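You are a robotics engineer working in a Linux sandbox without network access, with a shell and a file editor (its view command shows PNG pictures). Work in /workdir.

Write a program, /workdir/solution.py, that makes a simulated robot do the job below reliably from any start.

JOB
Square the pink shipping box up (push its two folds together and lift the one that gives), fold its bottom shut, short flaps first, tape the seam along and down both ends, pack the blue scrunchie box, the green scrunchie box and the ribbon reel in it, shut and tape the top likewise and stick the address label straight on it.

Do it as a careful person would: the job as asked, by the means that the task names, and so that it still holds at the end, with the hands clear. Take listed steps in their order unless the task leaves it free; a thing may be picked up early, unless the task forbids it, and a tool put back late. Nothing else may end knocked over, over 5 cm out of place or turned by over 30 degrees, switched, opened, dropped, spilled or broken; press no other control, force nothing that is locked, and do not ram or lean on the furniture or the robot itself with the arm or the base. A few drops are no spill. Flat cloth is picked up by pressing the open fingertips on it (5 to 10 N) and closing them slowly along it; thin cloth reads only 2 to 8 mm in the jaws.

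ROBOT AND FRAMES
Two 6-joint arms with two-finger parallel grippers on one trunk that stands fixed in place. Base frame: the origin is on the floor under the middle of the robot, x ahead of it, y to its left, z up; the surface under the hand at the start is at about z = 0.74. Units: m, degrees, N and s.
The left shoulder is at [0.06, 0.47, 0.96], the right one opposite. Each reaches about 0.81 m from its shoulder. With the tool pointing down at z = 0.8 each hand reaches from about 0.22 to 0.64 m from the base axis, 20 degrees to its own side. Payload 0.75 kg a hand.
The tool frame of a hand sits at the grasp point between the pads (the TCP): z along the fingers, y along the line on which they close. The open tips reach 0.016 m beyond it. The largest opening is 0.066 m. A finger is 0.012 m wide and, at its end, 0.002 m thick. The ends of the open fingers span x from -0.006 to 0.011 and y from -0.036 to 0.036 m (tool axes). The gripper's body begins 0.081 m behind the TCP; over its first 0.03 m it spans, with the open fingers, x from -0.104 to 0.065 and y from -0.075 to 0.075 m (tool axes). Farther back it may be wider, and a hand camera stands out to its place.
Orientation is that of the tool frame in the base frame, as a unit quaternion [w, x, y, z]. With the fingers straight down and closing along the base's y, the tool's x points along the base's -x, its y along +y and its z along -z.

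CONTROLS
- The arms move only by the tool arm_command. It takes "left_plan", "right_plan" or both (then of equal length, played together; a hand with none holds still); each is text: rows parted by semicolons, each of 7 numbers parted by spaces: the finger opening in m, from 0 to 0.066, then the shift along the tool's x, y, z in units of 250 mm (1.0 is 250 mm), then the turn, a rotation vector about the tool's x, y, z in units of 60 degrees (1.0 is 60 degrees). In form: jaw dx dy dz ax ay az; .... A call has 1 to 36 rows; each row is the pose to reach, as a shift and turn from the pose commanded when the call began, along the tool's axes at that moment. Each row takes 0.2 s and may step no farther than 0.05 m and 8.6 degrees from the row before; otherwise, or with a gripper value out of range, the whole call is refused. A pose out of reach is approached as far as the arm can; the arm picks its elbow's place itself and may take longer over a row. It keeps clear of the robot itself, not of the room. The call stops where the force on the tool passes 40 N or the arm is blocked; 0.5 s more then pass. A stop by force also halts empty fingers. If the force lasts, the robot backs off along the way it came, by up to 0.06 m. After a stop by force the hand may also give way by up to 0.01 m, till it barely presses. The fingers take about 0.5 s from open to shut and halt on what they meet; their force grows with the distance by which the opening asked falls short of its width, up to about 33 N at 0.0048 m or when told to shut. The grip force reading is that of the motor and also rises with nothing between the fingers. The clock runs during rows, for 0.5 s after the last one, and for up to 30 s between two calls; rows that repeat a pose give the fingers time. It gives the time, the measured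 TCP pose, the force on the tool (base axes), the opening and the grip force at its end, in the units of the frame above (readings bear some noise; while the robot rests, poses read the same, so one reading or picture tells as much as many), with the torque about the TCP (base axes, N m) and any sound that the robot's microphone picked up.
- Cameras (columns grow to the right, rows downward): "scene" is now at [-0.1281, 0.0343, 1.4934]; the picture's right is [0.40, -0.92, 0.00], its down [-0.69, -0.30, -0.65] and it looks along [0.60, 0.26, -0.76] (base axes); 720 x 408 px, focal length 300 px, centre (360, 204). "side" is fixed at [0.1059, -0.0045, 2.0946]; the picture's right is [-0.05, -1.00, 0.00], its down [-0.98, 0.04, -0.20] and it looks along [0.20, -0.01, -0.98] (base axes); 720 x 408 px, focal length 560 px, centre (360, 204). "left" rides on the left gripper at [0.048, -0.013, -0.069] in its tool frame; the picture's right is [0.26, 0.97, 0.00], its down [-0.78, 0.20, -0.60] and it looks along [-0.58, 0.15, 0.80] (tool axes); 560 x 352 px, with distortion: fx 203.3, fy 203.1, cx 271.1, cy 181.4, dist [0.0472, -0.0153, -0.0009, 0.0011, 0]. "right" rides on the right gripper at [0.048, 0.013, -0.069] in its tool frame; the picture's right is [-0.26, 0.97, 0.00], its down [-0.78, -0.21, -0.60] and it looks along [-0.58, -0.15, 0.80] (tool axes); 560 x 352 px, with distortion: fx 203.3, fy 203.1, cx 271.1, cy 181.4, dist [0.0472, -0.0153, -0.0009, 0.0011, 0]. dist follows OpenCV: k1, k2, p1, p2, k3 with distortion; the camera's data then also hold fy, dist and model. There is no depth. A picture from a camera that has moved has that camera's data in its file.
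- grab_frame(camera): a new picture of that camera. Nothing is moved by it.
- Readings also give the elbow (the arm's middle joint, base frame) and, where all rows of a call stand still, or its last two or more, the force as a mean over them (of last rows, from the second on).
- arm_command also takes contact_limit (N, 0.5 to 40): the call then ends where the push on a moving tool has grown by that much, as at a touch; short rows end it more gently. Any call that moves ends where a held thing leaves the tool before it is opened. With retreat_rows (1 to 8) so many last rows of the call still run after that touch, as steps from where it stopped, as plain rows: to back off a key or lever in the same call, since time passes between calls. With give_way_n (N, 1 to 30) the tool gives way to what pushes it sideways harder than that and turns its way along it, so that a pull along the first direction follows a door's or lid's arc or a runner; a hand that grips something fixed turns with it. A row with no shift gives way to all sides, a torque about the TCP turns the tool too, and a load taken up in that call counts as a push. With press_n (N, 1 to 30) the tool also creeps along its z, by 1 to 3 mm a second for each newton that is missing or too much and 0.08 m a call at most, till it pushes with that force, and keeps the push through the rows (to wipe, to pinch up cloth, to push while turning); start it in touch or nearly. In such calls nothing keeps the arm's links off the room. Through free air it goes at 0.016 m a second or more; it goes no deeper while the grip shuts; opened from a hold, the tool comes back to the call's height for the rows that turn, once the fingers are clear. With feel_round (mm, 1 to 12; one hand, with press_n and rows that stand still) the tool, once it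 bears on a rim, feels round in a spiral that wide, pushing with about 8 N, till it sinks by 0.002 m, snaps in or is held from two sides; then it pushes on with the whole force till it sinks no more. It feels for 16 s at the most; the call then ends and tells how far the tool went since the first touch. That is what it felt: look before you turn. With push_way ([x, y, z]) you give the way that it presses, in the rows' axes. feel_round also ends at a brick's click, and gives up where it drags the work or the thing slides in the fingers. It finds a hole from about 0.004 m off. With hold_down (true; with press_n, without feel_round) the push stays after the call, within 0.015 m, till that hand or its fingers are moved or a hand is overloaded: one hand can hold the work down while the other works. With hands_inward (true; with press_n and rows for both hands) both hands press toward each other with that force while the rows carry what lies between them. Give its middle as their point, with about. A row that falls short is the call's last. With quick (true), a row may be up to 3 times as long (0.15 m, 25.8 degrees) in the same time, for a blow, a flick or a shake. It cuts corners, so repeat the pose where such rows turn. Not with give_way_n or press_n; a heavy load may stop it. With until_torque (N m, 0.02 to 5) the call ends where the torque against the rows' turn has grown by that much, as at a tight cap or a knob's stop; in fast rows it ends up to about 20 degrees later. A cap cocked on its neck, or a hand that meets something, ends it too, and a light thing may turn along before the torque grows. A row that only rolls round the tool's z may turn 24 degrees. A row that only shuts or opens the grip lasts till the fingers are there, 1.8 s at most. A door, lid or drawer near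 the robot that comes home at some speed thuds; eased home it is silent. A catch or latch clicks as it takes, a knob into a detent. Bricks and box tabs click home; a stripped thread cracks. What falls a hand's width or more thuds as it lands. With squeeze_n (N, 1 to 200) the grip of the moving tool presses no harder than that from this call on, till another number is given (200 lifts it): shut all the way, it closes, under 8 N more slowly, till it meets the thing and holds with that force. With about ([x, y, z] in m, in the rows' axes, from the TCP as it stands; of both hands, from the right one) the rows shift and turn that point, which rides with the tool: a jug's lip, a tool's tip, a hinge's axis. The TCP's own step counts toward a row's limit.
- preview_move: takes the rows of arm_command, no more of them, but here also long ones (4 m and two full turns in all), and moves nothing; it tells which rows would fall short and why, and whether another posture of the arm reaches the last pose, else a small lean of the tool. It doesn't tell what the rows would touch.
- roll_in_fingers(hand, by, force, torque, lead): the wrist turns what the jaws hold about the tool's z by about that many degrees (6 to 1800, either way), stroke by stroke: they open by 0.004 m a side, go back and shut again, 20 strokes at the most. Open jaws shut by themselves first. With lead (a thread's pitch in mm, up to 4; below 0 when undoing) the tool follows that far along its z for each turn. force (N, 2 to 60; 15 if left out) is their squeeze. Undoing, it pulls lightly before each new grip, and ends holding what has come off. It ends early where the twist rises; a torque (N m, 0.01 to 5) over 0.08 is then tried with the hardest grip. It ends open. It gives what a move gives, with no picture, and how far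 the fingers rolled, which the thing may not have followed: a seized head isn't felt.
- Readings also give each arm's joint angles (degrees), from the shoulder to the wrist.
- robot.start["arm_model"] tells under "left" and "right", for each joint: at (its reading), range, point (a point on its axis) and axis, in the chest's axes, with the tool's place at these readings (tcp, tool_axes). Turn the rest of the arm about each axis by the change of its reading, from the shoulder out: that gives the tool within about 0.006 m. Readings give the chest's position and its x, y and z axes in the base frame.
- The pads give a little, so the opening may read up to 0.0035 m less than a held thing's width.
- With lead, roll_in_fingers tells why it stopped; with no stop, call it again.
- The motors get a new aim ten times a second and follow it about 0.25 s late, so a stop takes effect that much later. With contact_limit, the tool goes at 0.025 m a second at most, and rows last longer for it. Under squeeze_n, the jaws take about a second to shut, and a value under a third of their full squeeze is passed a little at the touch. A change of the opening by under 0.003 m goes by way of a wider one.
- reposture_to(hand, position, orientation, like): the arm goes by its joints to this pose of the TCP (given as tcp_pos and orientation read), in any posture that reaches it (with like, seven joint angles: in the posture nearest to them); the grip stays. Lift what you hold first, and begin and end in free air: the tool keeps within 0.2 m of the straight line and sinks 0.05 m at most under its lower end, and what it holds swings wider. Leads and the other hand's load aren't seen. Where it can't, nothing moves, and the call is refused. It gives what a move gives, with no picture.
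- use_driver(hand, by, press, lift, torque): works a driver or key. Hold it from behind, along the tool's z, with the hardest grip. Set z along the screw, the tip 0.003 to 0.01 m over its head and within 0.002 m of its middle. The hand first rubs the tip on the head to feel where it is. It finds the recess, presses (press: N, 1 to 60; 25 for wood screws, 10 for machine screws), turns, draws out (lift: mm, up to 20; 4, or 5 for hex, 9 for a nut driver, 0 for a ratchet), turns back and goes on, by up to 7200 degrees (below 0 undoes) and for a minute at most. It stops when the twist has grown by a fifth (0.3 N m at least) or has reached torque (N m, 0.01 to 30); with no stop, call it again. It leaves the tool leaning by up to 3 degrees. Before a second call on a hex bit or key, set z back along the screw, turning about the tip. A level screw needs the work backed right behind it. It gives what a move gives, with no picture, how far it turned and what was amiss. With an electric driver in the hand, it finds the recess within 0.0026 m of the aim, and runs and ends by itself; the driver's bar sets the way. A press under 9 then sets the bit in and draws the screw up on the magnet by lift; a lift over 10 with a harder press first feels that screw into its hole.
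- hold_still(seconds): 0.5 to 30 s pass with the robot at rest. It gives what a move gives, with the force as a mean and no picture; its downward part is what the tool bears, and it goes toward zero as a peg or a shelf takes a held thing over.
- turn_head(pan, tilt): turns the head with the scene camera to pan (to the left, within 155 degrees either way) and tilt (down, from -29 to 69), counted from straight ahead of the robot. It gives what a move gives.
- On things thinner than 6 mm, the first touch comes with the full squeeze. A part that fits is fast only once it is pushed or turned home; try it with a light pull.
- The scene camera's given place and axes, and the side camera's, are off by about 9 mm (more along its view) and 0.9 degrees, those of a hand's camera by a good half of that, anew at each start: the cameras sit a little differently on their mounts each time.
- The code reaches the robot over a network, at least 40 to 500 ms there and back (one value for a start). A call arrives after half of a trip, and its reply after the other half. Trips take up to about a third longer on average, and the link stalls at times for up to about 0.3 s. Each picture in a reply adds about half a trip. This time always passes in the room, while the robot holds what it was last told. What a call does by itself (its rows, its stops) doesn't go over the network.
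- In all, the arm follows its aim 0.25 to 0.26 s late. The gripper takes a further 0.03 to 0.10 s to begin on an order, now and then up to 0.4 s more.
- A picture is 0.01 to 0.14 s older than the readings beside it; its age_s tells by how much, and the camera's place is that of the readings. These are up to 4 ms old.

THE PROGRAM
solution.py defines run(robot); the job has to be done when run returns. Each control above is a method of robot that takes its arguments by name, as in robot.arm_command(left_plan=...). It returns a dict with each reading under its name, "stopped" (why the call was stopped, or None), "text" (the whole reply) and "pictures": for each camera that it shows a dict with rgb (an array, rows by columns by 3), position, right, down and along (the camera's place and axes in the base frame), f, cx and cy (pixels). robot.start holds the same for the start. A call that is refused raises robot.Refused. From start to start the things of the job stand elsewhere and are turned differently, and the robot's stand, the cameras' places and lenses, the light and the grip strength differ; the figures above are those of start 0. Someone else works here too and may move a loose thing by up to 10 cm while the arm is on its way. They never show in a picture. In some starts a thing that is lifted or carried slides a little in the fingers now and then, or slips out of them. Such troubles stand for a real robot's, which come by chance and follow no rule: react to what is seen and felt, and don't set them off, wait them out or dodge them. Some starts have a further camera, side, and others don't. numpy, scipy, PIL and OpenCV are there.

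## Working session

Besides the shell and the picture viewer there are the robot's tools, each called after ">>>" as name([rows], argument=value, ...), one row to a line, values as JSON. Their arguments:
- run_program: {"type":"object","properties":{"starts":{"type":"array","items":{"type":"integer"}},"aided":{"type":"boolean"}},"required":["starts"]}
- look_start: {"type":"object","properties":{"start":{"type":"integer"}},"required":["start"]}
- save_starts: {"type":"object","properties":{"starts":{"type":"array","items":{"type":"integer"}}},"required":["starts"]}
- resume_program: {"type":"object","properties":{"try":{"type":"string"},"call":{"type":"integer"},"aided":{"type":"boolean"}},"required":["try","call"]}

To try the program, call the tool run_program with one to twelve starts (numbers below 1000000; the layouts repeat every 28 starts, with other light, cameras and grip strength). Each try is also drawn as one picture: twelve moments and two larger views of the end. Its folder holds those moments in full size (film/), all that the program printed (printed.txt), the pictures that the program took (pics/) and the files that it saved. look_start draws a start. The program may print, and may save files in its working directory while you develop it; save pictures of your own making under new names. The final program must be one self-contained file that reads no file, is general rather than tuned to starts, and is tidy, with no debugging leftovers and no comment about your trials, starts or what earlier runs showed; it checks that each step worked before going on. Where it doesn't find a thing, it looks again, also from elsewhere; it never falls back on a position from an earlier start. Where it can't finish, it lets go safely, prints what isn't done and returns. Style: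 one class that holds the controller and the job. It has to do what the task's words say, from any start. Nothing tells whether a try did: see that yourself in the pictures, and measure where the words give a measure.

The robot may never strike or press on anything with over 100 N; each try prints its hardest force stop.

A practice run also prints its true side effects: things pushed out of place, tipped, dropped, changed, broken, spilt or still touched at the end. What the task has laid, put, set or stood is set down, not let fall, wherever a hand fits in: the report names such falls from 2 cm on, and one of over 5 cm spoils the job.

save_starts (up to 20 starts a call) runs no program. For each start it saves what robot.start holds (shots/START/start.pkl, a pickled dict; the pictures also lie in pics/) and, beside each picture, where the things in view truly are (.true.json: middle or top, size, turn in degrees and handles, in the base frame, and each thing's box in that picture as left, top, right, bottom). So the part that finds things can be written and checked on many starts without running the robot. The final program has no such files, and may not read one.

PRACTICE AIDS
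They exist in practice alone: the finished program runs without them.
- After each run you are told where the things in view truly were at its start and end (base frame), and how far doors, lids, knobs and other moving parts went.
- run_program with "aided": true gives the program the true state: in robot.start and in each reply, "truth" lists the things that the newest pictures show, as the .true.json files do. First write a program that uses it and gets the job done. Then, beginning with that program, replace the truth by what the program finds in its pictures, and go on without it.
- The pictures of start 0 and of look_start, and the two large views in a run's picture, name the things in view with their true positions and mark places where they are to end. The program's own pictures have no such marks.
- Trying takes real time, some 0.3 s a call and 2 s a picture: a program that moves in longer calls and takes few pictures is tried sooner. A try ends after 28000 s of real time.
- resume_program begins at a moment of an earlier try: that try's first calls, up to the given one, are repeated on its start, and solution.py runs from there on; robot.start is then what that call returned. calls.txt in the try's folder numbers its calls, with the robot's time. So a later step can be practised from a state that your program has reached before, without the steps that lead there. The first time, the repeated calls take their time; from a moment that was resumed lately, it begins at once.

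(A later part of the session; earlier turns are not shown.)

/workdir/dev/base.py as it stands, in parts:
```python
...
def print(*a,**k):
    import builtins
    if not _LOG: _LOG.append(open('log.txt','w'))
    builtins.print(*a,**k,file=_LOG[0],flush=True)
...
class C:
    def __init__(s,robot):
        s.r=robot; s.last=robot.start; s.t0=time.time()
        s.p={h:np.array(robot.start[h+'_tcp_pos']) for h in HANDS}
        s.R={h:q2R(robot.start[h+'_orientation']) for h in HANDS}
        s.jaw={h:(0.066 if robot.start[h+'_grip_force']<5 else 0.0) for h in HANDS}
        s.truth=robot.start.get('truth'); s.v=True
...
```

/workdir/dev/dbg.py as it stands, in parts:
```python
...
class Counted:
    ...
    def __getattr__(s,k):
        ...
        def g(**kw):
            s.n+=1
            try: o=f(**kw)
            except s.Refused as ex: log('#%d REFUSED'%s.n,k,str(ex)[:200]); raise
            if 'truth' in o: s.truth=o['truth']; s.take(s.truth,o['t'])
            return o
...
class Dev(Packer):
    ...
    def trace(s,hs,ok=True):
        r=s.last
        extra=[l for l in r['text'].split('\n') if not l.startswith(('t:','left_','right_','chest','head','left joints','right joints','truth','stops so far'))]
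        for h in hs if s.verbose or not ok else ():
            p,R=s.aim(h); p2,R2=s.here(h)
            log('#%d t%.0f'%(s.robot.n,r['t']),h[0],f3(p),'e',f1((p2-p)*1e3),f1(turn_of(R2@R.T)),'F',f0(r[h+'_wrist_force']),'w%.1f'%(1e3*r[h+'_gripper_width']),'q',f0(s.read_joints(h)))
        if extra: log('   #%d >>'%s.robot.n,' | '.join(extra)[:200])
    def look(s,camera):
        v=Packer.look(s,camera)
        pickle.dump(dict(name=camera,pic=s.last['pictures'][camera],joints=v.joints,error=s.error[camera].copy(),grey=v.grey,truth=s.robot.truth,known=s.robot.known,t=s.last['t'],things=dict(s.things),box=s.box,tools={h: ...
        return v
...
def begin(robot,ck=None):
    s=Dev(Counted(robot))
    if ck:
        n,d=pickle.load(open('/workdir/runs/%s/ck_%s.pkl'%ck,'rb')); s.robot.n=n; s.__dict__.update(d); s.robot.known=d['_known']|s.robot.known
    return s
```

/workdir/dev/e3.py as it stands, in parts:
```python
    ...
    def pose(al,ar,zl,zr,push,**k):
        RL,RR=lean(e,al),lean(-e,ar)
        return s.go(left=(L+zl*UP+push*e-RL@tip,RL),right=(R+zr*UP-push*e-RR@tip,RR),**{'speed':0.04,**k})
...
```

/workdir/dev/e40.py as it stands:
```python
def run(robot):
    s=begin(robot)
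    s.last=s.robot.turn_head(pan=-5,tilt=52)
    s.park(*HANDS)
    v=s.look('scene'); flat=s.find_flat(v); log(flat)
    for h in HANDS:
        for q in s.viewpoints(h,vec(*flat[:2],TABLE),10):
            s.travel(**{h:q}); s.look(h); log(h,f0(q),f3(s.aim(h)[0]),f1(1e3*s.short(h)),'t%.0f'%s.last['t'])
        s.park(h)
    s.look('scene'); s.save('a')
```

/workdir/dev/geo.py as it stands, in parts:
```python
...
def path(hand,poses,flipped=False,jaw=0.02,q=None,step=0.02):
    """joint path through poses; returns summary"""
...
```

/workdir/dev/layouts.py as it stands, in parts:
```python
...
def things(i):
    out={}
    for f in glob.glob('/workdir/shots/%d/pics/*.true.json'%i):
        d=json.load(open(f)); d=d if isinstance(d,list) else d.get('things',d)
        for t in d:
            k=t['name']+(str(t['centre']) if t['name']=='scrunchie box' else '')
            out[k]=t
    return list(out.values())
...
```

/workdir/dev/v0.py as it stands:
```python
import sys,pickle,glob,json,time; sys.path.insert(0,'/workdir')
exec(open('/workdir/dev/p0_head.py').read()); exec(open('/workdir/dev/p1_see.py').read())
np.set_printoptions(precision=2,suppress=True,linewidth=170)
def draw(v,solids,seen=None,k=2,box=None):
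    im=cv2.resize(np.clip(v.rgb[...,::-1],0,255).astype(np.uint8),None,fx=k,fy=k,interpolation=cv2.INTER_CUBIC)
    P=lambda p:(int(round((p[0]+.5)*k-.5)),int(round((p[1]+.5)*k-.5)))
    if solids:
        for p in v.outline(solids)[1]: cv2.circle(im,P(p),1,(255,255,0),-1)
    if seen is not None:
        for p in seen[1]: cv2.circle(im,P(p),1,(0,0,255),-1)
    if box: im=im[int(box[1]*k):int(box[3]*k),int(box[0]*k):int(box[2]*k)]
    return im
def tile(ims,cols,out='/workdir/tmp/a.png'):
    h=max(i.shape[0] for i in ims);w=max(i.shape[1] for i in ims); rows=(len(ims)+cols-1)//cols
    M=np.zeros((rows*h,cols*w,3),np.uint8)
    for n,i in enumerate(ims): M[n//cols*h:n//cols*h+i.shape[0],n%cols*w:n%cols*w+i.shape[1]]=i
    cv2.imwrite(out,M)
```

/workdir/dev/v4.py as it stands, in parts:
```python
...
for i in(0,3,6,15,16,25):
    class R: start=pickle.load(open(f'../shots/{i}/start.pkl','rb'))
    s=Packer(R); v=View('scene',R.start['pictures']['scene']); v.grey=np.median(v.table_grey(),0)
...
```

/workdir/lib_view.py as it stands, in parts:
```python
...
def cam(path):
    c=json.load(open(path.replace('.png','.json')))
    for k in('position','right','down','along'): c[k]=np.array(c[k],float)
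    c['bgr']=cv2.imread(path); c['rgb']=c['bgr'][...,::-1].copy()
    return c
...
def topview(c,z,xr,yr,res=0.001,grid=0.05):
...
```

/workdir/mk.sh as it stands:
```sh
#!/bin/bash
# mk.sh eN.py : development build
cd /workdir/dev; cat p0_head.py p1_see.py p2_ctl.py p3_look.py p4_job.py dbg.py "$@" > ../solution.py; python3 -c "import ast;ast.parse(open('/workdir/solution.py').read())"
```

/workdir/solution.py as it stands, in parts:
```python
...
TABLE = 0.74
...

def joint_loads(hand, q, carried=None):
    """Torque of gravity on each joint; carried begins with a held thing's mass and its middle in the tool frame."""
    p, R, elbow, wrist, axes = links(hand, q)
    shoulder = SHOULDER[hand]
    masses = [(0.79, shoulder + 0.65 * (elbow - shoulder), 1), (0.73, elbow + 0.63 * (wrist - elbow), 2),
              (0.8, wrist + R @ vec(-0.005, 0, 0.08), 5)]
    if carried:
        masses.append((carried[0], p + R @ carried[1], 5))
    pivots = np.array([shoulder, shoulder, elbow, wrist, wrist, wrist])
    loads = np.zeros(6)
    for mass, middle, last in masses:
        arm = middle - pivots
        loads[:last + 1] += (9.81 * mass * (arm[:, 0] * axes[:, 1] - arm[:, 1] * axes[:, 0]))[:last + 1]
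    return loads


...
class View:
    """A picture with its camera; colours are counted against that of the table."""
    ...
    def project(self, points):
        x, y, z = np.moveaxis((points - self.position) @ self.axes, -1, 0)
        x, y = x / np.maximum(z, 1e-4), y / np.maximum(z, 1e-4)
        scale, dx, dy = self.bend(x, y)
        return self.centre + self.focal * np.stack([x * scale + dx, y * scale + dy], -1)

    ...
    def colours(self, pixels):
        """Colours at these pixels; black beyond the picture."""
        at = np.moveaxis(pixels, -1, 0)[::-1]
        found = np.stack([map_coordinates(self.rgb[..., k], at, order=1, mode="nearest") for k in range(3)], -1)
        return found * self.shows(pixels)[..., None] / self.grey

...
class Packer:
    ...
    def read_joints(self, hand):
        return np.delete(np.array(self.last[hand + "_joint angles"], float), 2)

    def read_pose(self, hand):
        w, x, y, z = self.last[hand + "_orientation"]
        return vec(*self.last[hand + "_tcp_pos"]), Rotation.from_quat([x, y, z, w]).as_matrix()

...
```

>>> run_program(starts=[2,6,12,15,19,26], aided=true)

```text
start 2: the program crashed; ended at 7 s after 5 calls; force stops 0; side effects: none; picture: runs/061_start2/film.png
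truly, at the start (base frame, m): pink shipping box middle [0.406, -0.26, 0.742], turned -112.0 degrees; scrunchie box middle [0.311, 0.069, 0.757], turned 95.0 degrees; pink shipping box inside top [0.367, -0.244, 0.818], turned -112.0 degrees; scrunchie box middle [0.482, -0.093, 0.757], turned 5.0 degrees; ribbon reel middle [0.419, 0.078, 0.753], turned 59.0 degrees; address label middle [0.508, 0.072, 0.816], turned -115.0 degrees; pink shipping box back wall middle [0.349, -0.399, 0.751], turned to 178.0 degrees (shut 90.0, open 0.0); pink shipping box back top flap middle [0.429, -0.431, 0.751], turned to 0.0 degrees (shut 90.0, open 0.0); pink shipping box left wall middle [0.417, -0.232, 0.748], turned to 2.0 degrees (shut 90.0, open 0.0); pink shipping box front top flap middle [0.486, -0.292, 0.742], turned to 0.0 degrees (shut 90.0, open 0.0); pink shipping box left top flap middle [0.493, -0.263, 0.748], turned to 0.0 degrees (shut 90.0, open 0.0); pink shipping box back bottom flap middle [0.269, -0.366, 0.751], turned to 0.0 degrees (shut 90.0, open 0.0); label feeder middle [0.556, 0.05, 0.777], turned -115.0 degrees; pink shipping box front bottom flap middle [0.326, -0.227, 0.742], turned to 0.0 degrees (shut 90.0, open 0.0); pink shipping box left bottom flap middle [0.341, -0.201, 0.748], turned to 0.0 degrees (shut 90.0, open 0.0); red tape gun middle [0.426, -0.597, 0.769], turned 11.0 degrees
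truly, at the end (base frame, m): pink shipping box middle [0.406, -0.26, 0.742], turned -112.0 degrees; scrunchie box middle [0.311, 0.069, 0.757], turned 95.0 degrees; pink shipping box inside top [0.367, -0.244, 0.818], turned -112.0 degrees; scrunchie box middle [0.482, -0.093, 0.757], turned 5.0 degrees; ribbon reel middle [0.419, 0.078, 0.753], turned 59.0 degrees; address label middle [0.508, 0.072, 0.816], turned -115.0 degrees; pink shipping box back bottom flap middle [0.269, -0.366, 0.751], turned to 0.0 degrees (shut 90.0, open 0.0); pink shipping box back wall middle [0.349, -0.399, 0.751], turned to 178.0 degrees (shut 90.0, open 0.0); yellow rag middle [0.543, 0.458, 0.863], its own corners [[0.454, 0.53, 0.863], [0.472, 0.373, 0.863], [0.628, 0.388, 0.866], [0.611, 0.544, 0.863]], 100% lying open; pink shipping box back top flap middle [0.429, -0.431, 0.751], turned to 0.0 degrees (shut 90.0, open 0.0); pink shipping box front bottom flap middle [0.326, -0.227, 0.742], turned to 0.0 degrees (shut 90.0, open 0.0); red tape gun middle [0.426, -0.597, 0.769], turned 11.0 degrees; pink shipping box left bottom flap middle [0.341, -0.201, 0.748], turned to 0.0 degrees (shut 90.0, open 0.0); pink shipping box left wall middle [0.417, -0.232, 0.748], turned to 2.0 degrees (shut 90.0, open 0.0); pink shipping box front top flap middle [0.486, -0.292, 0.742], turned to 0.0 degrees (shut 90.0, open 0.0); pink shipping box left top flap middle [0.493, -0.263, 0.748], turned to 0.0 degrees (shut 90.0, open 0.0)
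truly, parts that move: pink shipping box back wall turns from 90 (shut) to 0 (open) degrees: 178 at the start, 178 to 178 on the way, 178 at the end; pink shipping box back top flap turns from 90 (shut) to 0 (open) degrees: 0 at the start, 0 to 0 on the way, 0 at the end; pink shipping box left wall turns from 90 (shut) to 0 (open) degrees: 2 at the start, 2 to 2 on the way, 2 at the end; pink shipping box front top flap turns from 90 (shut) to 0 (open) degrees: 0 at the start, 0 to 0 on the way, 0 at the end; pink shipping box left top flap turns from 90 (shut) to 0 (open) degrees: 0 at the start, 0 to 0 on the way, 0 at the end; pink shipping box back bottom flap turns from 90 (shut) to 0 (open) degrees: 0 at the start, 0 to 0 on the way, 0 at the end; pink shipping box front bottom flap turns from 90 (shut) to 0 (open) degrees: 0 at the start, 0 to 0 on the way, 0 at the end; pink shipping box left bottom flap turns from 90 (shut) to 0 (open) degrees: 0 at the start, 0 to 0 on the way, 0 at the end
Traceback (most recent call last):
  File "solution.py", line 953, in run
    v=s.look('scene'); flat=s.find_flat(v); log(flat)
  File "solution.py", line 924, in look
    v=Packer.look(s,camera)
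  File "solution.py", line 695, in look
    self.last = self.robot.grab_frame(camera=camera)
                ~~~~~~~~~~~~~~~~~~~~~^^^^^^^^^^^^^^^
  File "solution.py", line 909, in g
    if 'truth' in o: s.truth=o['truth']; s.take(s.truth,o['t'])
                                                        ~^^^^^
KeyError: 't'

start 6: the program crashed; ended at 9 s after 5 calls; force stops 0; side effects: none; picture: runs/061_start6/film.png
truly, at the start (base frame, m): pink shipping box middle [0.346, -0.219, 0.742], turned -104.0 degrees; scrunchie box middle [0.394, 0.119, 0.757], turned -20.0 degrees; pink shipping box inside top [0.305, -0.209, 0.818], turned -104.0 degrees; scrunchie box middle [0.325, 0.001, 0.757], turned 60.0 degrees; ribbon reel middle [0.431, -0.018, 0.753], turned 142.0 degrees; address label middle [0.53, 0.082, 0.816], turned -90.0 degrees; pink shipping box left wall middle [0.353, -0.19, 0.748], turned to 2.0 degrees (shut 90.0, open 0.0); pink shipping box left top flap middle [0.433, -0.209, 0.748], turned to 0.0 degrees (shut 90.0, open 0.0); pink shipping box front top flap middle [0.43, -0.239, 0.742], turned to 0.0 degrees (shut 90.0, open 0.0); pink shipping box left bottom flap middle [0.273, -0.17, 0.748], turned to 0.0 degrees (shut 90.0, open 0.0); pink shipping box front bottom flap middle [0.262, -0.199, 0.742], turned to 0.0 degrees (shut 90.0, open 0.0); pink shipping box back wall middle [0.311, -0.365, 0.751], turned to 178.0 degrees (shut 90.0, open 0.0); pink shipping box back top flap middle [0.395, -0.385, 0.751], turned to 0.0 degrees (shut 90.0, open 0.0); pink shipping box back bottom flap middle [0.227, -0.344, 0.751], turned to 0.0 degrees (shut 90.0, open 0.0); shipping box leaflet middle [0.634, -0.228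, 0.873], turned -88.0 degrees; label feeder middle [0.583, 0.082, 0.777], turned -90.0 degrees
truly, at the end (base frame, m): pink shipping box middle [0.346, -0.219, 0.742], turned -104.0 degrees; scrunchie box middle [0.394, 0.119, 0.757], turned -20.0 degrees; pink shipping box inside top [0.305, -0.209, 0.818], turned -104.0 degrees; scrunchie box middle [0.325, 0.001, 0.757], turned 60.0 degrees; ribbon reel middle [0.431, -0.018, 0.753], turned 142.0 degrees; address label middle [0.53, 0.082, 0.816], turned -90.0 degrees; pink shipping box back wall middle [0.311, -0.365, 0.751], turned to 178.0 degrees (shut 90.0, open 0.0); yellow rag middle [0.494, 0.508, 0.863], its own corners [[0.404, 0.58, 0.863], [0.422, 0.423, 0.863], [0.578, 0.438, 0.866], [0.561, 0.594, 0.863]], 100% lying open; pink shipping box back bottom flap middle [0.227, -0.344, 0.751], turned to 0.0 degrees (shut 90.0, open 0.0); pink shipping box back top flap middle [0.395, -0.385, 0.751], turned to 0.0 degrees (shut 90.0, open 0.0); red tape gun middle [0.451, -0.553, 0.769], turned 10.0 degrees; pink shipping box front bottom flap middle [0.262, -0.199, 0.742], turned to 0.0 degrees (shut 90.0, open 0.0); pink shipping box left wall middle [0.353, -0.19, 0.748], turned to 2.0 degrees (shut 90.0, open 0.0); pink shipping box left bottom flap middle [0.273, -0.17, 0.748], turned to 0.0 degrees (shut 90.0, open 0.0); pink shipping box front top flap middle [0.43, -0.239, 0.742], turned to 0.0 degrees (shut 90.0, open 0.0); pink shipping box left top flap middle [0.433, -0.209, 0.748], turned to 0.0 degrees (shut 90.0, open 0.0)
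truly, parts that move: pink shipping box left wall turns from 90 (shut) to 0 (open) degrees: 2 at the start, 2 to 2 on the way, 2 at the end; pink shipping box left top flap turns from 90 (shut) to 0 (open) degrees: 0 at the start, 0 to 0 on the way, 0 at the end; pink shipping box front top flap turns from 90 (shut) to 0 (open) degrees: 0 at the start, 0 to 0 on the way, 0 at the end; pink shipping box left bottom flap turns from 90 (shut) to 0 (open) degrees: 0 at the start, 0 to 0 on the way, 0 at the end; pink shipping box front bottom flap turns from 90 (shut) to 0 (open) degrees: 0 at the start, 0 to 0 on the way, 0 at the end; pink shipping box back wall turns from 90 (shut) to 0 (open) degrees: 178 at the start, 178 to 178 on the way, 178 at the end; pink shipping box back top flap turns from 90 (shut) to 0 (open) degrees: 0 at the start, 0 to 0 on the way, 0 at the end; pink shipping box back bottom flap turns from 90 (shut) to 0 (open) degrees: 0 at the start, 0 to 0 on the way, 0 at the end
Traceback (most recent call last):
  File "solution.py", line 953, in run
    v=s.look('scene'); flat=s.find_flat(v); log(flat)
  File "solution.py", line 924, in look
    v=Packer.look(s,camera)
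  File "solution.py", line 695, in look
    self.last = self.robot.grab_frame(camera=camera)
                ~~~~~~~~~~~~~~~~~~~~~^^^^^^^^^^^^^^^
  File "solution.py", line 909, in g
    if 'truth' in o: s.truth=o['truth']; s.take(s.truth,o['t'])
                                                        ~^^^^^
KeyError: 't'

start 12: the program crashed; ended at 6 s after 5 calls; force stops 0; side effects: none; picture: runs/061_start12/film.png
truly, at the start (base frame, m): pink shipping box middle [0.367, -0.193, 0.742], turned -90.0 degrees; scrunchie box middle [0.247, 0.112, 0.757], turned -87.0 degrees; pink shipping box inside top [0.325, -0.193, 0.818], turned -90.0 degrees; scrunchie box middle [0.331, 0.188, 0.757], turned 89.0 degrees; ribbon reel middle [0.528, -0.097, 0.753], turned 179.0 degrees; address label middle [0.53, 0.082, 0.816], turned -90.0 degrees; label feeder middle [0.583, 0.082, 0.777], turned -90.0 degrees; pink shipping box left wall middle [0.367, -0.163, 0.748], turned to 2.0 degrees (shut 90.0, open 0.0); pink shipping box back wall middle [0.367, -0.343, 0.751], turned to 178.0 degrees (shut 90.0, open 0.0); pink shipping box left bottom flap middle [0.285, -0.163, 0.748], turned to 0.0 degrees (shut 90.0, open 0.0); pink shipping box front bottom flap middle [0.281, -0.193, 0.742], turned to 0.0 degrees (shut 90.0, open 0.0); pink shipping box back bottom flap middle [0.281, -0.343, 0.751], turned to 0.0 degrees (shut 90.0, open 0.0); pink shipping box left top flap middle [0.449, -0.163, 0.748], turned to 0.0 degrees (shut 90.0, open 0.0); pink shipping box front top flap middle [0.453, -0.193, 0.742], turned to 0.0 degrees (shut 90.0, open 0.0); pink shipping box back top flap middle [0.453, -0.343, 0.751], turned to 0.0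 degrees (shut 90.0, open 0.0); yellow rag middle [0.494, 0.508, 0.863], its own corners [[0.404, 0.58, 0.863], [0.422, 0.423, 0.863], [0.578, 0.438, 0.866], [0.561, 0.594, 0.863]], 100% lying open
truly, at the end (base frame, m): pink shipping box middle [0.367, -0.193, 0.742], turned -90.0 degrees; scrunchie box middle [0.247, 0.112, 0.757], turned -87.0 degrees; pink shipping box inside top [0.325, -0.193, 0.818], turned -90.0 degrees; scrunchie box middle [0.331, 0.188, 0.757], turned 89.0 degrees; ribbon reel middle [0.528, -0.097, 0.753], turned 179.0 degrees; address label middle [0.53, 0.082, 0.816], turned -90.0 degrees; pink shipping box back bottom flap middle [0.281, -0.343, 0.751], turned to 0.0 degrees (shut 90.0, open 0.0); yellow rag middle [0.494, 0.508, 0.863], its own corners [[0.404, 0.58, 0.863], [0.422, 0.423, 0.863], [0.578, 0.438, 0.866], [0.561, 0.594, 0.863]], 100% lying open; pink shipping box back wall middle [0.367, -0.343, 0.751], turned to 178.0 degrees (shut 90.0, open 0.0); red tape gun middle [0.391, -0.569, 0.769], turned 10.0 degrees; pink shipping box back top flap middle [0.453, -0.343, 0.751], turned to 0.0 degrees (shut 90.0, open 0.0); pink shipping box front bottom flap middle [0.281, -0.193, 0.742], turned to 0.0 degrees (shut 90.0, open 0.0); pink shipping box left bottom flap middle [0.285, -0.163, 0.748], turned to 0.0 degrees (shut 90.0, open 0.0); pink shipping box left wall middle [0.367, -0.163, 0.748], turned to 2.0 degrees (shut 90.0, open 0.0); pink shipping box front top flap middle [0.453, -0.193, 0.742], turned to 0.0 degrees (shut 90.0, open 0.0); desk lamp middle [0.651, 0.38, 1.088], turned -90.0 degrees
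truly, parts that move: pink shipping box left wall turns from 90 (shut) to 0 (open) degrees: 2 at the start, 2 to 2 on the way, 2 at the end; pink shipping box back wall turns from 90 (shut) to 0 (open) degrees: 178 at the start, 178 to 178 on the way, 178 at the end; pink shipping box left bottom flap turns from 90 (shut) to 0 (open) degrees: 0 at the start, 0 to 0 on the way, 0 at the end; pink shipping box front bottom flap turns from 90 (shut) to 0 (open) degrees: 0 at the start, 0 to 0 on the way, 0 at the end; pink shipping box back bottom flap turns from 90 (shut) to 0 (open) degrees: 0 at the start, 0 to 0 on the way, 0 at the end; pink shipping box left top flap turns from 90 (shut) to 0 (open) degrees: 0 at the start, 0 to 0 on the way, 0 at the end; pink shipping box front top flap turns from 90 (shut) to 0 (open) degrees: 0 at the start, 0 to 0 on the way, 0 at the end; pink shipping box back top flap turns from 90 (shut) to 0 (open) degrees: 0 at the start, 0 to 0 on the way, 0 at the end
Traceback (most recent call last):
  File "solution.py", line 953, in run
    v=s.look('scene'); flat=s.find_flat(v); log(flat)
  File "solution.py", line 924, in look
    v=Packer.look(s,camera)
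  File "solution.py", line 695, in look
    self.last = self.robot.grab_frame(camera=camera)
                ~~~~~~~~~~~~~~~~~~~~~^^^^^^^^^^^^^^^
  File "solution.py", line 909, in g
    if 'truth' in o: s.truth=o['truth']; s.take(s.truth,o['t'])
                                                        ~^^^^^
KeyError: 't'

start 15: the program crashed; ended at 6 s after 5 calls; force stops 0; side effects: none; picture: runs/061_start15/film.png
truly, at the start (base frame, m): pink shipping box middle [0.486, -0.214, 0.742], turned -89.0 degrees; scrunchie box middle [0.42, 0.028, 0.757], turned -144.0 degrees; pink shipping box inside top [0.444, -0.215, 0.818], turned -89.0 degrees; scrunchie box middle [0.37, 0.162, 0.757], turned 27.0 degrees; ribbon reel middle [0.556, -0.025, 0.753], turned -27.0 degrees; address label middle [0.53, 0.12, 0.816], turned -78.0 degrees; pink shipping box front bottom flap middle [0.4, -0.216, 0.742], turned to 0.0 degrees (shut 90.0, open 0.0); pink shipping box left bottom flap middle [0.404, -0.186, 0.748], turned to 0.0 degrees (shut 90.0, open 0.0); pink shipping box back bottom flap middle [0.403, -0.366, 0.751], turned to 0.0 degrees (shut 90.0, open 0.0); pink shipping box left wall middle [0.486, -0.184, 0.748], turned to 2.0 degrees (shut 90.0, open 0.0); pink shipping box back wall middle [0.489, -0.364, 0.751], turned to 178.0 degrees (shut 90.0, open 0.0); pink shipping box left top flap middle [0.568, -0.183, 0.748], turned to 0.0 degrees (shut 90.0, open 0.0); pink shipping box front top flap middle [0.573, -0.213, 0.742], turned to 0.0 degrees (shut 90.0, open 0.0); pink shipping box back top flap middle [0.575, -0.363, 0.751], turned to 0.0 degrees (shut 90.0, open 0.0); red tape gun middle [0.469, -0.538, 0.769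], turned 8.0 degrees; label feeder middle [0.582, 0.13, 0.777], turned -78.0 degrees
truly, at the end (base frame, m): pink shipping box middle [0.486, -0.214, 0.742], turned -89.0 degrees; scrunchie box middle [0.42, 0.028, 0.757], turned -144.0 degrees; pink shipping box inside top [0.444, -0.215, 0.818], turned -89.0 degrees; scrunchie box middle [0.37, 0.162, 0.757], turned 27.0 degrees; ribbon reel middle [0.556, -0.025, 0.753], turned -27.0 degrees; address label middle [0.53, 0.12, 0.816], turned -78.0 degrees; pink shipping box back bottom flap middle [0.403, -0.366, 0.751], turned to 0.0 degrees (shut 90.0, open 0.0); pink shipping box back wall middle [0.489, -0.364, 0.751], turned to 178.0 degrees (shut 90.0, open 0.0); red tape gun middle [0.469, -0.538, 0.769], turned 8.0 degrees; pink shipping box front bottom flap middle [0.4, -0.216, 0.742], turned to 0.0 degrees (shut 90.0, open 0.0); yellow rag middle [0.594, 0.508, 0.863], its own corners [[0.504, 0.58, 0.863], [0.522, 0.423, 0.863], [0.678, 0.438, 0.866], [0.661, 0.594, 0.863]], 100% lying open; pink shipping box left bottom flap middle [0.404, -0.186, 0.748], turned to 0.0 degrees (shut 90.0, open 0.0)
truly, parts that move: pink shipping box front bottom flap turns from 90 (shut) to 0 (open) degrees: 0 at the start, 0 to 0 on the way, 0 at the end; pink shipping box left bottom flap turns from 90 (shut) to 0 (open) degrees: 0 at the start, 0 to 0 on the way, 0 at the end; pink shipping box back bottom flap turns from 90 (shut) to 0 (open) degrees: 0 at the start, 0 to 0 on the way, 0 at the end; pink shipping box left wall turns from 90 (shut) to 0 (open) degrees: 2 at the start, 2 to 2 on the way, 2 at the end; pink shipping box back wall turns from 90 (shut) to 0 (open) degrees: 178 at the start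, 178 to 178 on the way, 178 at the end; pink shipping box left top flap turns from 90 (shut) to 0 (open) degrees: 0 at the start, 0 to 0 on the way, 0 at the end; pink shipping box front top flap turns from 90 (shut) to 0 (open) degrees: 0 at the start, 0 to 0 on the way, 0 at the end; pink shipping box back top flap turns from 90 (shut) to 0 (open) degrees: 0 at the start, 0 to 0 on the way, 0 at the end
Traceback (most recent call last):
  File "solution.py", line 953, in run
    v=s.look('scene'); flat=s.find_flat(v); log(flat)
  File "solution.py", line 924, in look
    v=Packer.look(s,camera)
  File "solution.py", line 695, in look
    self.last = self.robot.grab_frame(camera=camera)
                ~~~~~~~~~~~~~~~~~~~~~^^^^^^^^^^^^^^^
  File "solution.py", line 909, in g
    if 'truth' in o: s.truth=o['truth']; s.take(s.truth,o['t'])
                                                        ~^^^^^
KeyError: 't'

start 19: the program crashed; ended at 6 s after 5 calls; force stops 0; side effects: none; picture: runs/061_start19/film.png
truly, at the start (base frame, m): pink shipping box middle [0.36, -0.148, 0.742], turned -97.0 degrees; scrunchie box middle [0.392, 0.038, 0.757], turned -133.0 degrees; pink shipping box inside top [0.318, -0.143, 0.818], turned -97.0 degrees; scrunchie box middle [0.253, 0.071, 0.757], turned 71.0 degrees; ribbon reel middle [0.502, 0.051, 0.753], turned 166.0 degrees; address label middle [0.401, 0.175, 0.816], turned -71.0 degrees; pink shipping box left wall middle [0.364, -0.119, 0.748], turned to 2.0 degrees (shut 90.0, open 0.0); pink shipping box left top flap middle [0.446, -0.129, 0.748], turned to 0.0 degrees (shut 90.0, open 0.0); pink shipping box front top flap middle [0.446, -0.16, 0.742], turned to 0.0 degrees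 (shut 90.0, open 0.0); pink shipping box back wall middle [0.341, -0.297, 0.751], turned to 178.0 degrees (shut 90.0, open 0.0); pink shipping box left bottom flap middle [0.282, -0.108, 0.748], turned to 0.0 degrees (shut 90.0, open 0.0); pink shipping box back top flap middle [0.426, -0.308, 0.751], turned to 0.0 degrees (shut 90.0, open 0.0); pink shipping box front bottom flap middle [0.274, -0.137, 0.742], turned to 0.0 degrees (shut 90.0, open 0.0); pink shipping box back bottom flap middle [0.255, -0.286, 0.751], turned to 0.0 degrees (shut 90.0, open 0.0); shipping box leaflet middle [0.666, -0.182, 0.873], turned -86.0 degrees; label feeder middle [0.451, 0.193, 0.777], turned -71.0 degrees
truly, at the end (base frame, m): pink shipping box middle [0.36, -0.148, 0.742], turned -97.0 degrees; scrunchie box middle [0.392, 0.038, 0.757], turned -133.0 degrees; pink shipping box inside top [0.318, -0.143, 0.818], turned -97.0 degrees; scrunchie box middle [0.253, 0.071, 0.757], turned 71.0 degrees; ribbon reel middle [0.502, 0.051, 0.753], turned 166.0 degrees; address label middle [0.401, 0.175, 0.816], turned -71.0 degrees; yellow rag middle [0.444, 0.558, 0.863], its own corners [[0.354, 0.63, 0.863], [0.372, 0.473, 0.863], [0.528, 0.488, 0.866], [0.511, 0.644, 0.863]], 100% lying open; pink shipping box back bottom flap middle [0.255, -0.286, 0.751], turned to 0.0 degrees (shut 90.0, open 0.0); pink shipping box back wall middle [0.341, -0.297, 0.751], turned to 178.0 degrees (shut 90.0, open 0.0); red tape gun middle [0.403, -0.513, 0.769], turned 7.0 degrees; pink shipping box back top flap middle [0.426, -0.308, 0.751], turned to 0.0 degrees (shut 90.0, open 0.0); desk lamp middle [0.601, 0.43, 1.088], turned -90.0 degrees; label feeder middle [0.451, 0.193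, 0.777], turned -71.0 degrees; pink shipping box front bottom flap middle [0.274, -0.137, 0.742], turned to 0.0 degrees (shut 90.0, open 0.0); desk lamp switch middle [0.673, 0.383, 0.882], slid to -0.0 (shut 0.0, open 0.002); small gear middle [0.267, -0.722, 0.762], turned -90.0 degrees
truly, parts that move: pink shipping box left wall turns from 90 (shut) to 0 (open) degrees: 2 at the start, 2 to 2 on the way, 2 at the end; pink shipping box left top flap turns from 90 (shut) to 0 (open) degrees: 0 at the start, 0 to 0 on the way, 0 at the end; pink shipping box front top flap turns from 90 (shut) to 0 (open) degrees: 0 at the start, 0 to 0 on the way, 0 at the end; pink shipping box back wall turns from 90 (shut) to 0 (open) degrees: 178 at the start, 178 to 178 on the way, 178 at the end; pink shipping box left bottom flap turns from 90 (shut) to 0 (open) degrees: 0 at the start, 0 to 0 on the way, 0 at the end; pink shipping box back top flap turns from 90 (shut) to 0 (open) degrees: 0 at the start, 0 to 0 on the way, 0 at the end; pink shipping box front bottom flap turns from 90 (shut) to 0 (open) degrees: 0 at the start, 0 to 0 on the way, 0 at the end; pink shipping box back bottom flap turns from 90 (shut) to 0 (open) degrees: 0 at the start, 0 to 0 on the way, 0 at the end
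Traceback (most recent call last):
  File "solution.py", line 953, in run
    v=s.look('scene'); flat=s.find_flat(v); log(flat)
  File "solution.py", line 924, in look
    v=Packer.look(s,camera)
  File "solution.py", line 695, in look
    self.last = self.robot.grab_frame(camera=camera)
                ~~~~~~~~~~~~~~~~~~~~~^^^^^^^^^^^^^^^
  File "solution.py", line 909, in g
    if 'truth' in o: s.truth=o['truth']; s.take(s.truth,o['t'])
                                                        ~^^^^^
KeyError: 't'

start 26: the program crashed; ended at 7 s after 5 calls; force stops 0; side effects: none; picture: runs/061_start26/film.png
truly, at the start (base frame, m): pink shipping box middle [0.379, -0.137, 0.742], turned -64.0 degrees; scrunchie box middle [0.405, 0.109, 0.757], turned -150.0 degrees; pink shipping box inside top [0.341, -0.155, 0.818], turned -64.0 degrees; scrunchie box middle [0.551, -0.059, 0.757], turned -102.0 degrees; ribbon reel middle [0.528, 0.148, 0.753], turned 0.0 degrees; address label middle [0.585, 0.193, 0.816], turned -83.0 degrees; pink shipping box front bottom flap middle [0.301, -0.175, 0.742], turned to 0.0 degrees (shut 90.0, open 0.0); pink shipping box back wall middle [0.444, -0.272, 0.751], turned to 178.0 degrees (shut 90.0, open 0.0); pink shipping box back bottom flap middle [0.367, -0.309, 0.751], turned to 0.0 degrees (shut 90.0, open 0.0); pink shipping box left bottom flap middle [0.292, -0.146, 0.748], turned to 0.0 degrees (shut 90.0, open 0.0); pink shipping box left wall middle [0.366, -0.11, 0.748], turned to 2.0 degrees (shut 90.0, open 0.0); pink shipping box front top flap middle [0.457, -0.099, 0.742], turned to 0.0 degrees (shut 90.0, open 0.0); pink shipping box left top flap middle [0.44, -0.074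, 0.748], turned to 0.0 degrees (shut 90.0, open 0.0); pink shipping box back top flap middle [0.522, -0.234, 0.751], turned to 0.0 degrees (shut 90.0, open 0.0); red tape gun middle [0.418, -0.508, 0.769], turned 14.0 degrees; label feeder middle [0.638, 0.199, 0.777], turned -83.0 degrees
truly, at the end (base frame, m): pink shipping box middle [0.379, -0.137, 0.742], turned -64.0 degrees; scrunchie box middle [0.405, 0.109, 0.757], turned -150.0 degrees; pink shipping box inside top [0.341, -0.155, 0.818], turned -64.0 degrees; scrunchie box middle [0.551, -0.059, 0.757], turned -102.0 degrees; ribbon reel middle [0.528, 0.148, 0.753], turned 0.0 degrees; address label middle [0.585, 0.193, 0.816], turned -83.0 degrees; pink shipping box back bottom flap middle [0.367, -0.309, 0.751], turned to 0.0 degrees (shut 90.0, open 0.0); red tape gun middle [0.418, -0.508, 0.769], turned 14.0 degrees; yellow rag middle [0.544, 0.558, 0.863], its own corners [[0.454, 0.63, 0.863], [0.472, 0.473, 0.863], [0.628, 0.488, 0.866], [0.611, 0.644, 0.863]], 100% lying open; pink shipping box back wall middle [0.444, -0.272, 0.751], turned to 178.0 degrees (shut 90.0, open 0.0); pink shipping box front bottom flap middle [0.301, -0.175, 0.742], turned to 0.0 degrees (shut 90.0, open 0.0); pink shipping box left bottom flap middle [0.292, -0.146, 0.748], turned to 0.0 degrees (shut 90.0, open 0.0)
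truly, parts that move: pink shipping box front bottom flap turns from 90 (shut) to 0 (open) degrees: 0 at the start, 0 to 0 on the way, 0 at the end; pink shipping box back wall turns from 90 (shut) to 0 (open) degrees: 178 at the start, 178 to 178 on the way, 178 at the end; pink shipping box back bottom flap turns from 90 (shut) to 0 (open) degrees: 0 at the start, 0 to 0 on the way, 0 at the end; pink shipping box left bottom flap turns from 90 (shut) to 0 (open) degrees: 0 at the start, 0 to 0 on the way, 0 at the end; pink shipping box left wall turns from 90 (shut) to 0 (open) degrees: 2 at the start, 2 to 2 on the way, 2 at the end; pink shipping box front top flap turns from 90 (shut) to 0 (open) degrees: 0 at the start, 0 to 0 on the way, 0 at the end; pink shipping box left top flap turns from 90 (shut) to 0 (open) degrees: 0 at the start, 0 to 0 on the way, 0 at the end; pink shipping box back top flap turns from 90 (shut) to 0 (open) degrees: 0 at the start, 0 to 0 on the way, 0 at the end
Traceback (most recent call last):
  File "solution.py", line 953, in run
    v=s.look('scene'); flat=s.find_flat(v); log(flat)
  File "solution.py", line 924, in look
    v=Packer.look(s,camera)
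  File "solution.py", line 695, in look
    self.last = self.robot.grab_frame(camera=camera)
                ~~~~~~~~~~~~~~~~~~~~~^^^^^^^^^^^^^^^
  File "solution.py", line 909, in g
    if 'truth' in o: s.truth=o['truth']; s.take(s.truth,o['t'])
                                                        ~^^^^^
KeyError: 't'
```

```bash
cd /workdir/dev; sed -i "s/s.take(s.truth,o\['t'\])/s.take(s.truth,o.get('t'))/; s/pic=s.last\['pictures'\]\[camera\]/pic=v.picture/" dbg.py
python3 - <<'E'
s=open('p3_look.py').read()
s=s.replace('''        self.last = self.robot.grab_frame(camera=camera)
        view = View(camera, self.last["pictures"][camera], None''','''        picture = self.robot.grab_frame(camera=camera)["pictures"][camera]
        view = View(camera, picture, None''')
open('p3_look.py','w').write(s)
s=open('dbg.py').read()
s=s.replace("o=f(**kw)\n","o=f(**kw); s.reply=o\n").replace("pic=v.picture","pic=s.robot.reply['pictures'][camera]")
open('dbg.py','w').write(s)
E
cat > dry.py <<'E'
"""dry.py START [RUN CK]: runs ../solution.py on an ideal robot (frozen pictures and truth), to catch errors"""
import sys,pickle,runpy,os,numpy as np,json,glob
from scipy.spatial.transform import Rotation
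os.environ['DRY']='1'; os.makedirs('/workdir/tmp/dry',exist_ok=True); os.chdir('/workdir/tmp/dry'); G=runpy.run_path('/workdir/solution.py')
S=pickle.load(open('/workdir/shots/%d/start.pkl'%(int(sys.argv[1])%28),'rb')); H=G['HANDS']
sys.path.insert(0,'/workdir/dev'); from layouts import things
class M:
    class Refused(Exception): pass
    def __init__(s):
        s.off={h:np.zeros(6) for h in H}; s.t=0; s.truth=things(int(sys.argv[1])%28); s.pics=S['pictures']
        s.q={h:np.delete(S[h+'_joint angles'],2) for h in H}; s.pose={h:G['forward'](h,s.q[h]) for h in H}; s.jaw={h:0.066 for h in H}
        if len(sys.argv)>2:
            n,d=pickle.load(open('/workdir/runs/%s/ck_%s.pkl'%tuple(sys.argv[2:4]),'rb'))
            s.pose=dict(d['sent']); s.q={h:d['joints'][h].copy() for h in H}; s.jaw=dict(d['jaw']); s.truth=d['_truth']
            f=[x for x in sorted(glob.glob('/workdir/runs/%s/view_*_scene.pkl'%sys.argv[2])) if int(x[-13:-10])<=n+3]
            if f: s.pics=dict(s.pics,scene=pickle.load(open(f[-1],'rb'))['pic'])
        s.start=s.rep()
    def rep(s):
        r={'t':s.t,'stopped':None,'text':'','truth':s.truth}
        for h in H:
            p,R=s.pose[h]; q=G['inverse'](h,p,R,s.q[h])
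            if q is None: print('ROBOT CANNOT REACH',h,p); q=s.q[h]
            s.q[h]=q; q=q+G['SAG']*G['joint_loads'](h,q); p,R=G['forward'](h,q); x,y,z,w=Rotation.from_matrix(R).as_quat()
            r.update({h+'_tcp_pos':list(p),h+'_orientation':[w,x,y,z],h+'_joint angles':list(np.insert(q,2,0)),h+'_gripper_width':max(s.jaw[h],float(os.environ.get('W',0))),h+'_wrist_force':[0,0,0],h+'_grip_force':0,h+'_torque':[0,0,0]})
        return r
    def grab_frame(s,camera): return {'pictures':{camera:s.pics.get(camera,s.pics['scene'])},'text':'','stopped':None,'truth':s.truth}
    def arm_command(s,left_plan=None,right_plan=None,**k):
        for h,pl in(('left',left_plan),('right',right_plan)):
            if not pl: continue
            p,R=s.pose[h]; rows=np.array([[float(x) for x in r.split()] for r in pl.split(';')])
            for r in rows:
                s.pose[h]=(p+R@r[1:4]*0.25,R@G['turned'](r[4:]*60)); s.jaw[h]=r[0]; q=s.q[h]; s.rep()
                if np.abs(s.q[h]-q).max()>25: print('JOINT JUMP',h,q.round(),s.q[h].round())
        s.t+=0.2*len(rows)+0.5; return s.rep()
    def reposture_to(s,hand,position,orientation,like):
        w,x,y,z=orientation; s.pose[hand]=(np.array(position),Rotation.from_quat([x,y,z,w]).as_matrix()); s.q[hand]=np.delete(like,2); s.t+=2; return s.rep()
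    def __getattr__(s,k): return lambda **kw:s.rep()
m=M(); G['run'](m); print('dry ok, t %.0f'%m.t)
E
../mk.sh e40.py; python3 dry.py 2; tail -5 ../tmp/dry/log.txt
cat > v5.py <<'E'
from v0 import *
ims=[]
for i in range(28):
    P=pickle.load(open(f'../shots/{i}/start.pkl','rb'))['pictures']
    v=View('scene',P['scene']); 
    g=np.stack(np.meshgrid(np.arange(.9,.1,-.004),np.arange(.5,-.7,-.004),TABLE,indexing='ij'),-1)[:,:,0]
    im=np.clip(v.colours(v.project(g))*160,0,255).astype(np.uint8)[...,::-1].copy()
    for y in(0,.1,.2,.3): cv2.line(im,(int((.5-y)/.004),0),(int((.5-y)/.004),200),(0,255,255) if y else (255,255,0),1)
    cv2.putText(im,str(i),(3,15),0,0.55,(0,255,0),2); ims.append(im)
tile(ims,6)
E
python3 v5.py
```

```text
dry ok, t 110
right [75 32 75 -31 106 135] [0.258 -0.113 0.955] [-0.0 0.0 -1.8] t97
   #46 >> 
right [-28 42 66 36 111 147] [0.481 -0.566 0.935] [-0.0 0.0 -1.1] t102
   #48 >> 
== checkpoint a call 49
```

View /workdir/tmp/a.png

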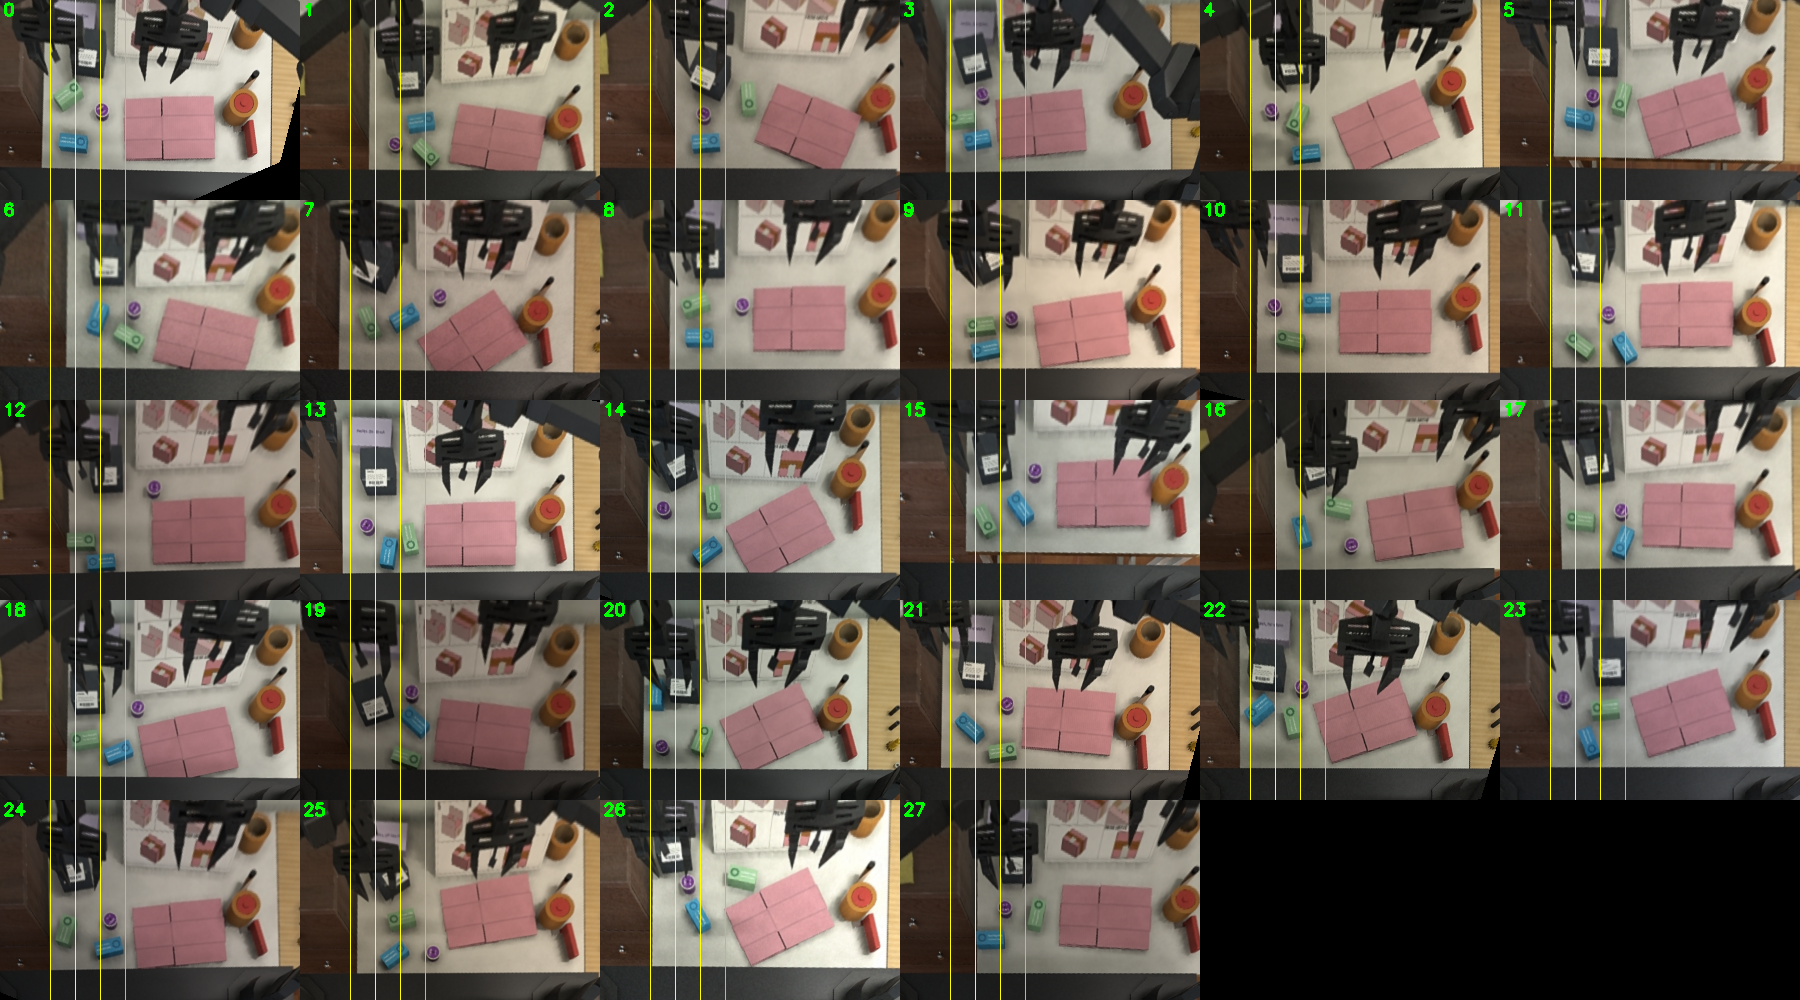

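```bash
cd /workdir/dev; ls ../shots/*/pics/000_side.png | tr '\n' ' ' | sed 's#../shots/##g; s#/pics/000_side.png##g'; python3 - <<'E'
import sys; sys.path.insert(0,'/workdir')
from lib_view import *
import os
ims=[]
for i in (0,2,20):
    p=f'../shots/{i}/pics/000_side.png'
    if os.path.exists(p):
        c=cam(p); ims+=[topview(c,z,(0.1,0.9),(0.1,0.7),0.0016,0.1) for z in(0.74,0.86)]
cv2.imwrite('../tmp/a.png',np.hstack(ims[:4]))
E
```

```text
0 1 10 11 12 13 14 15 16 17 18 19 2 20 21 22 23 24 25 26 27 3 4 5 6 7 8 9 
```

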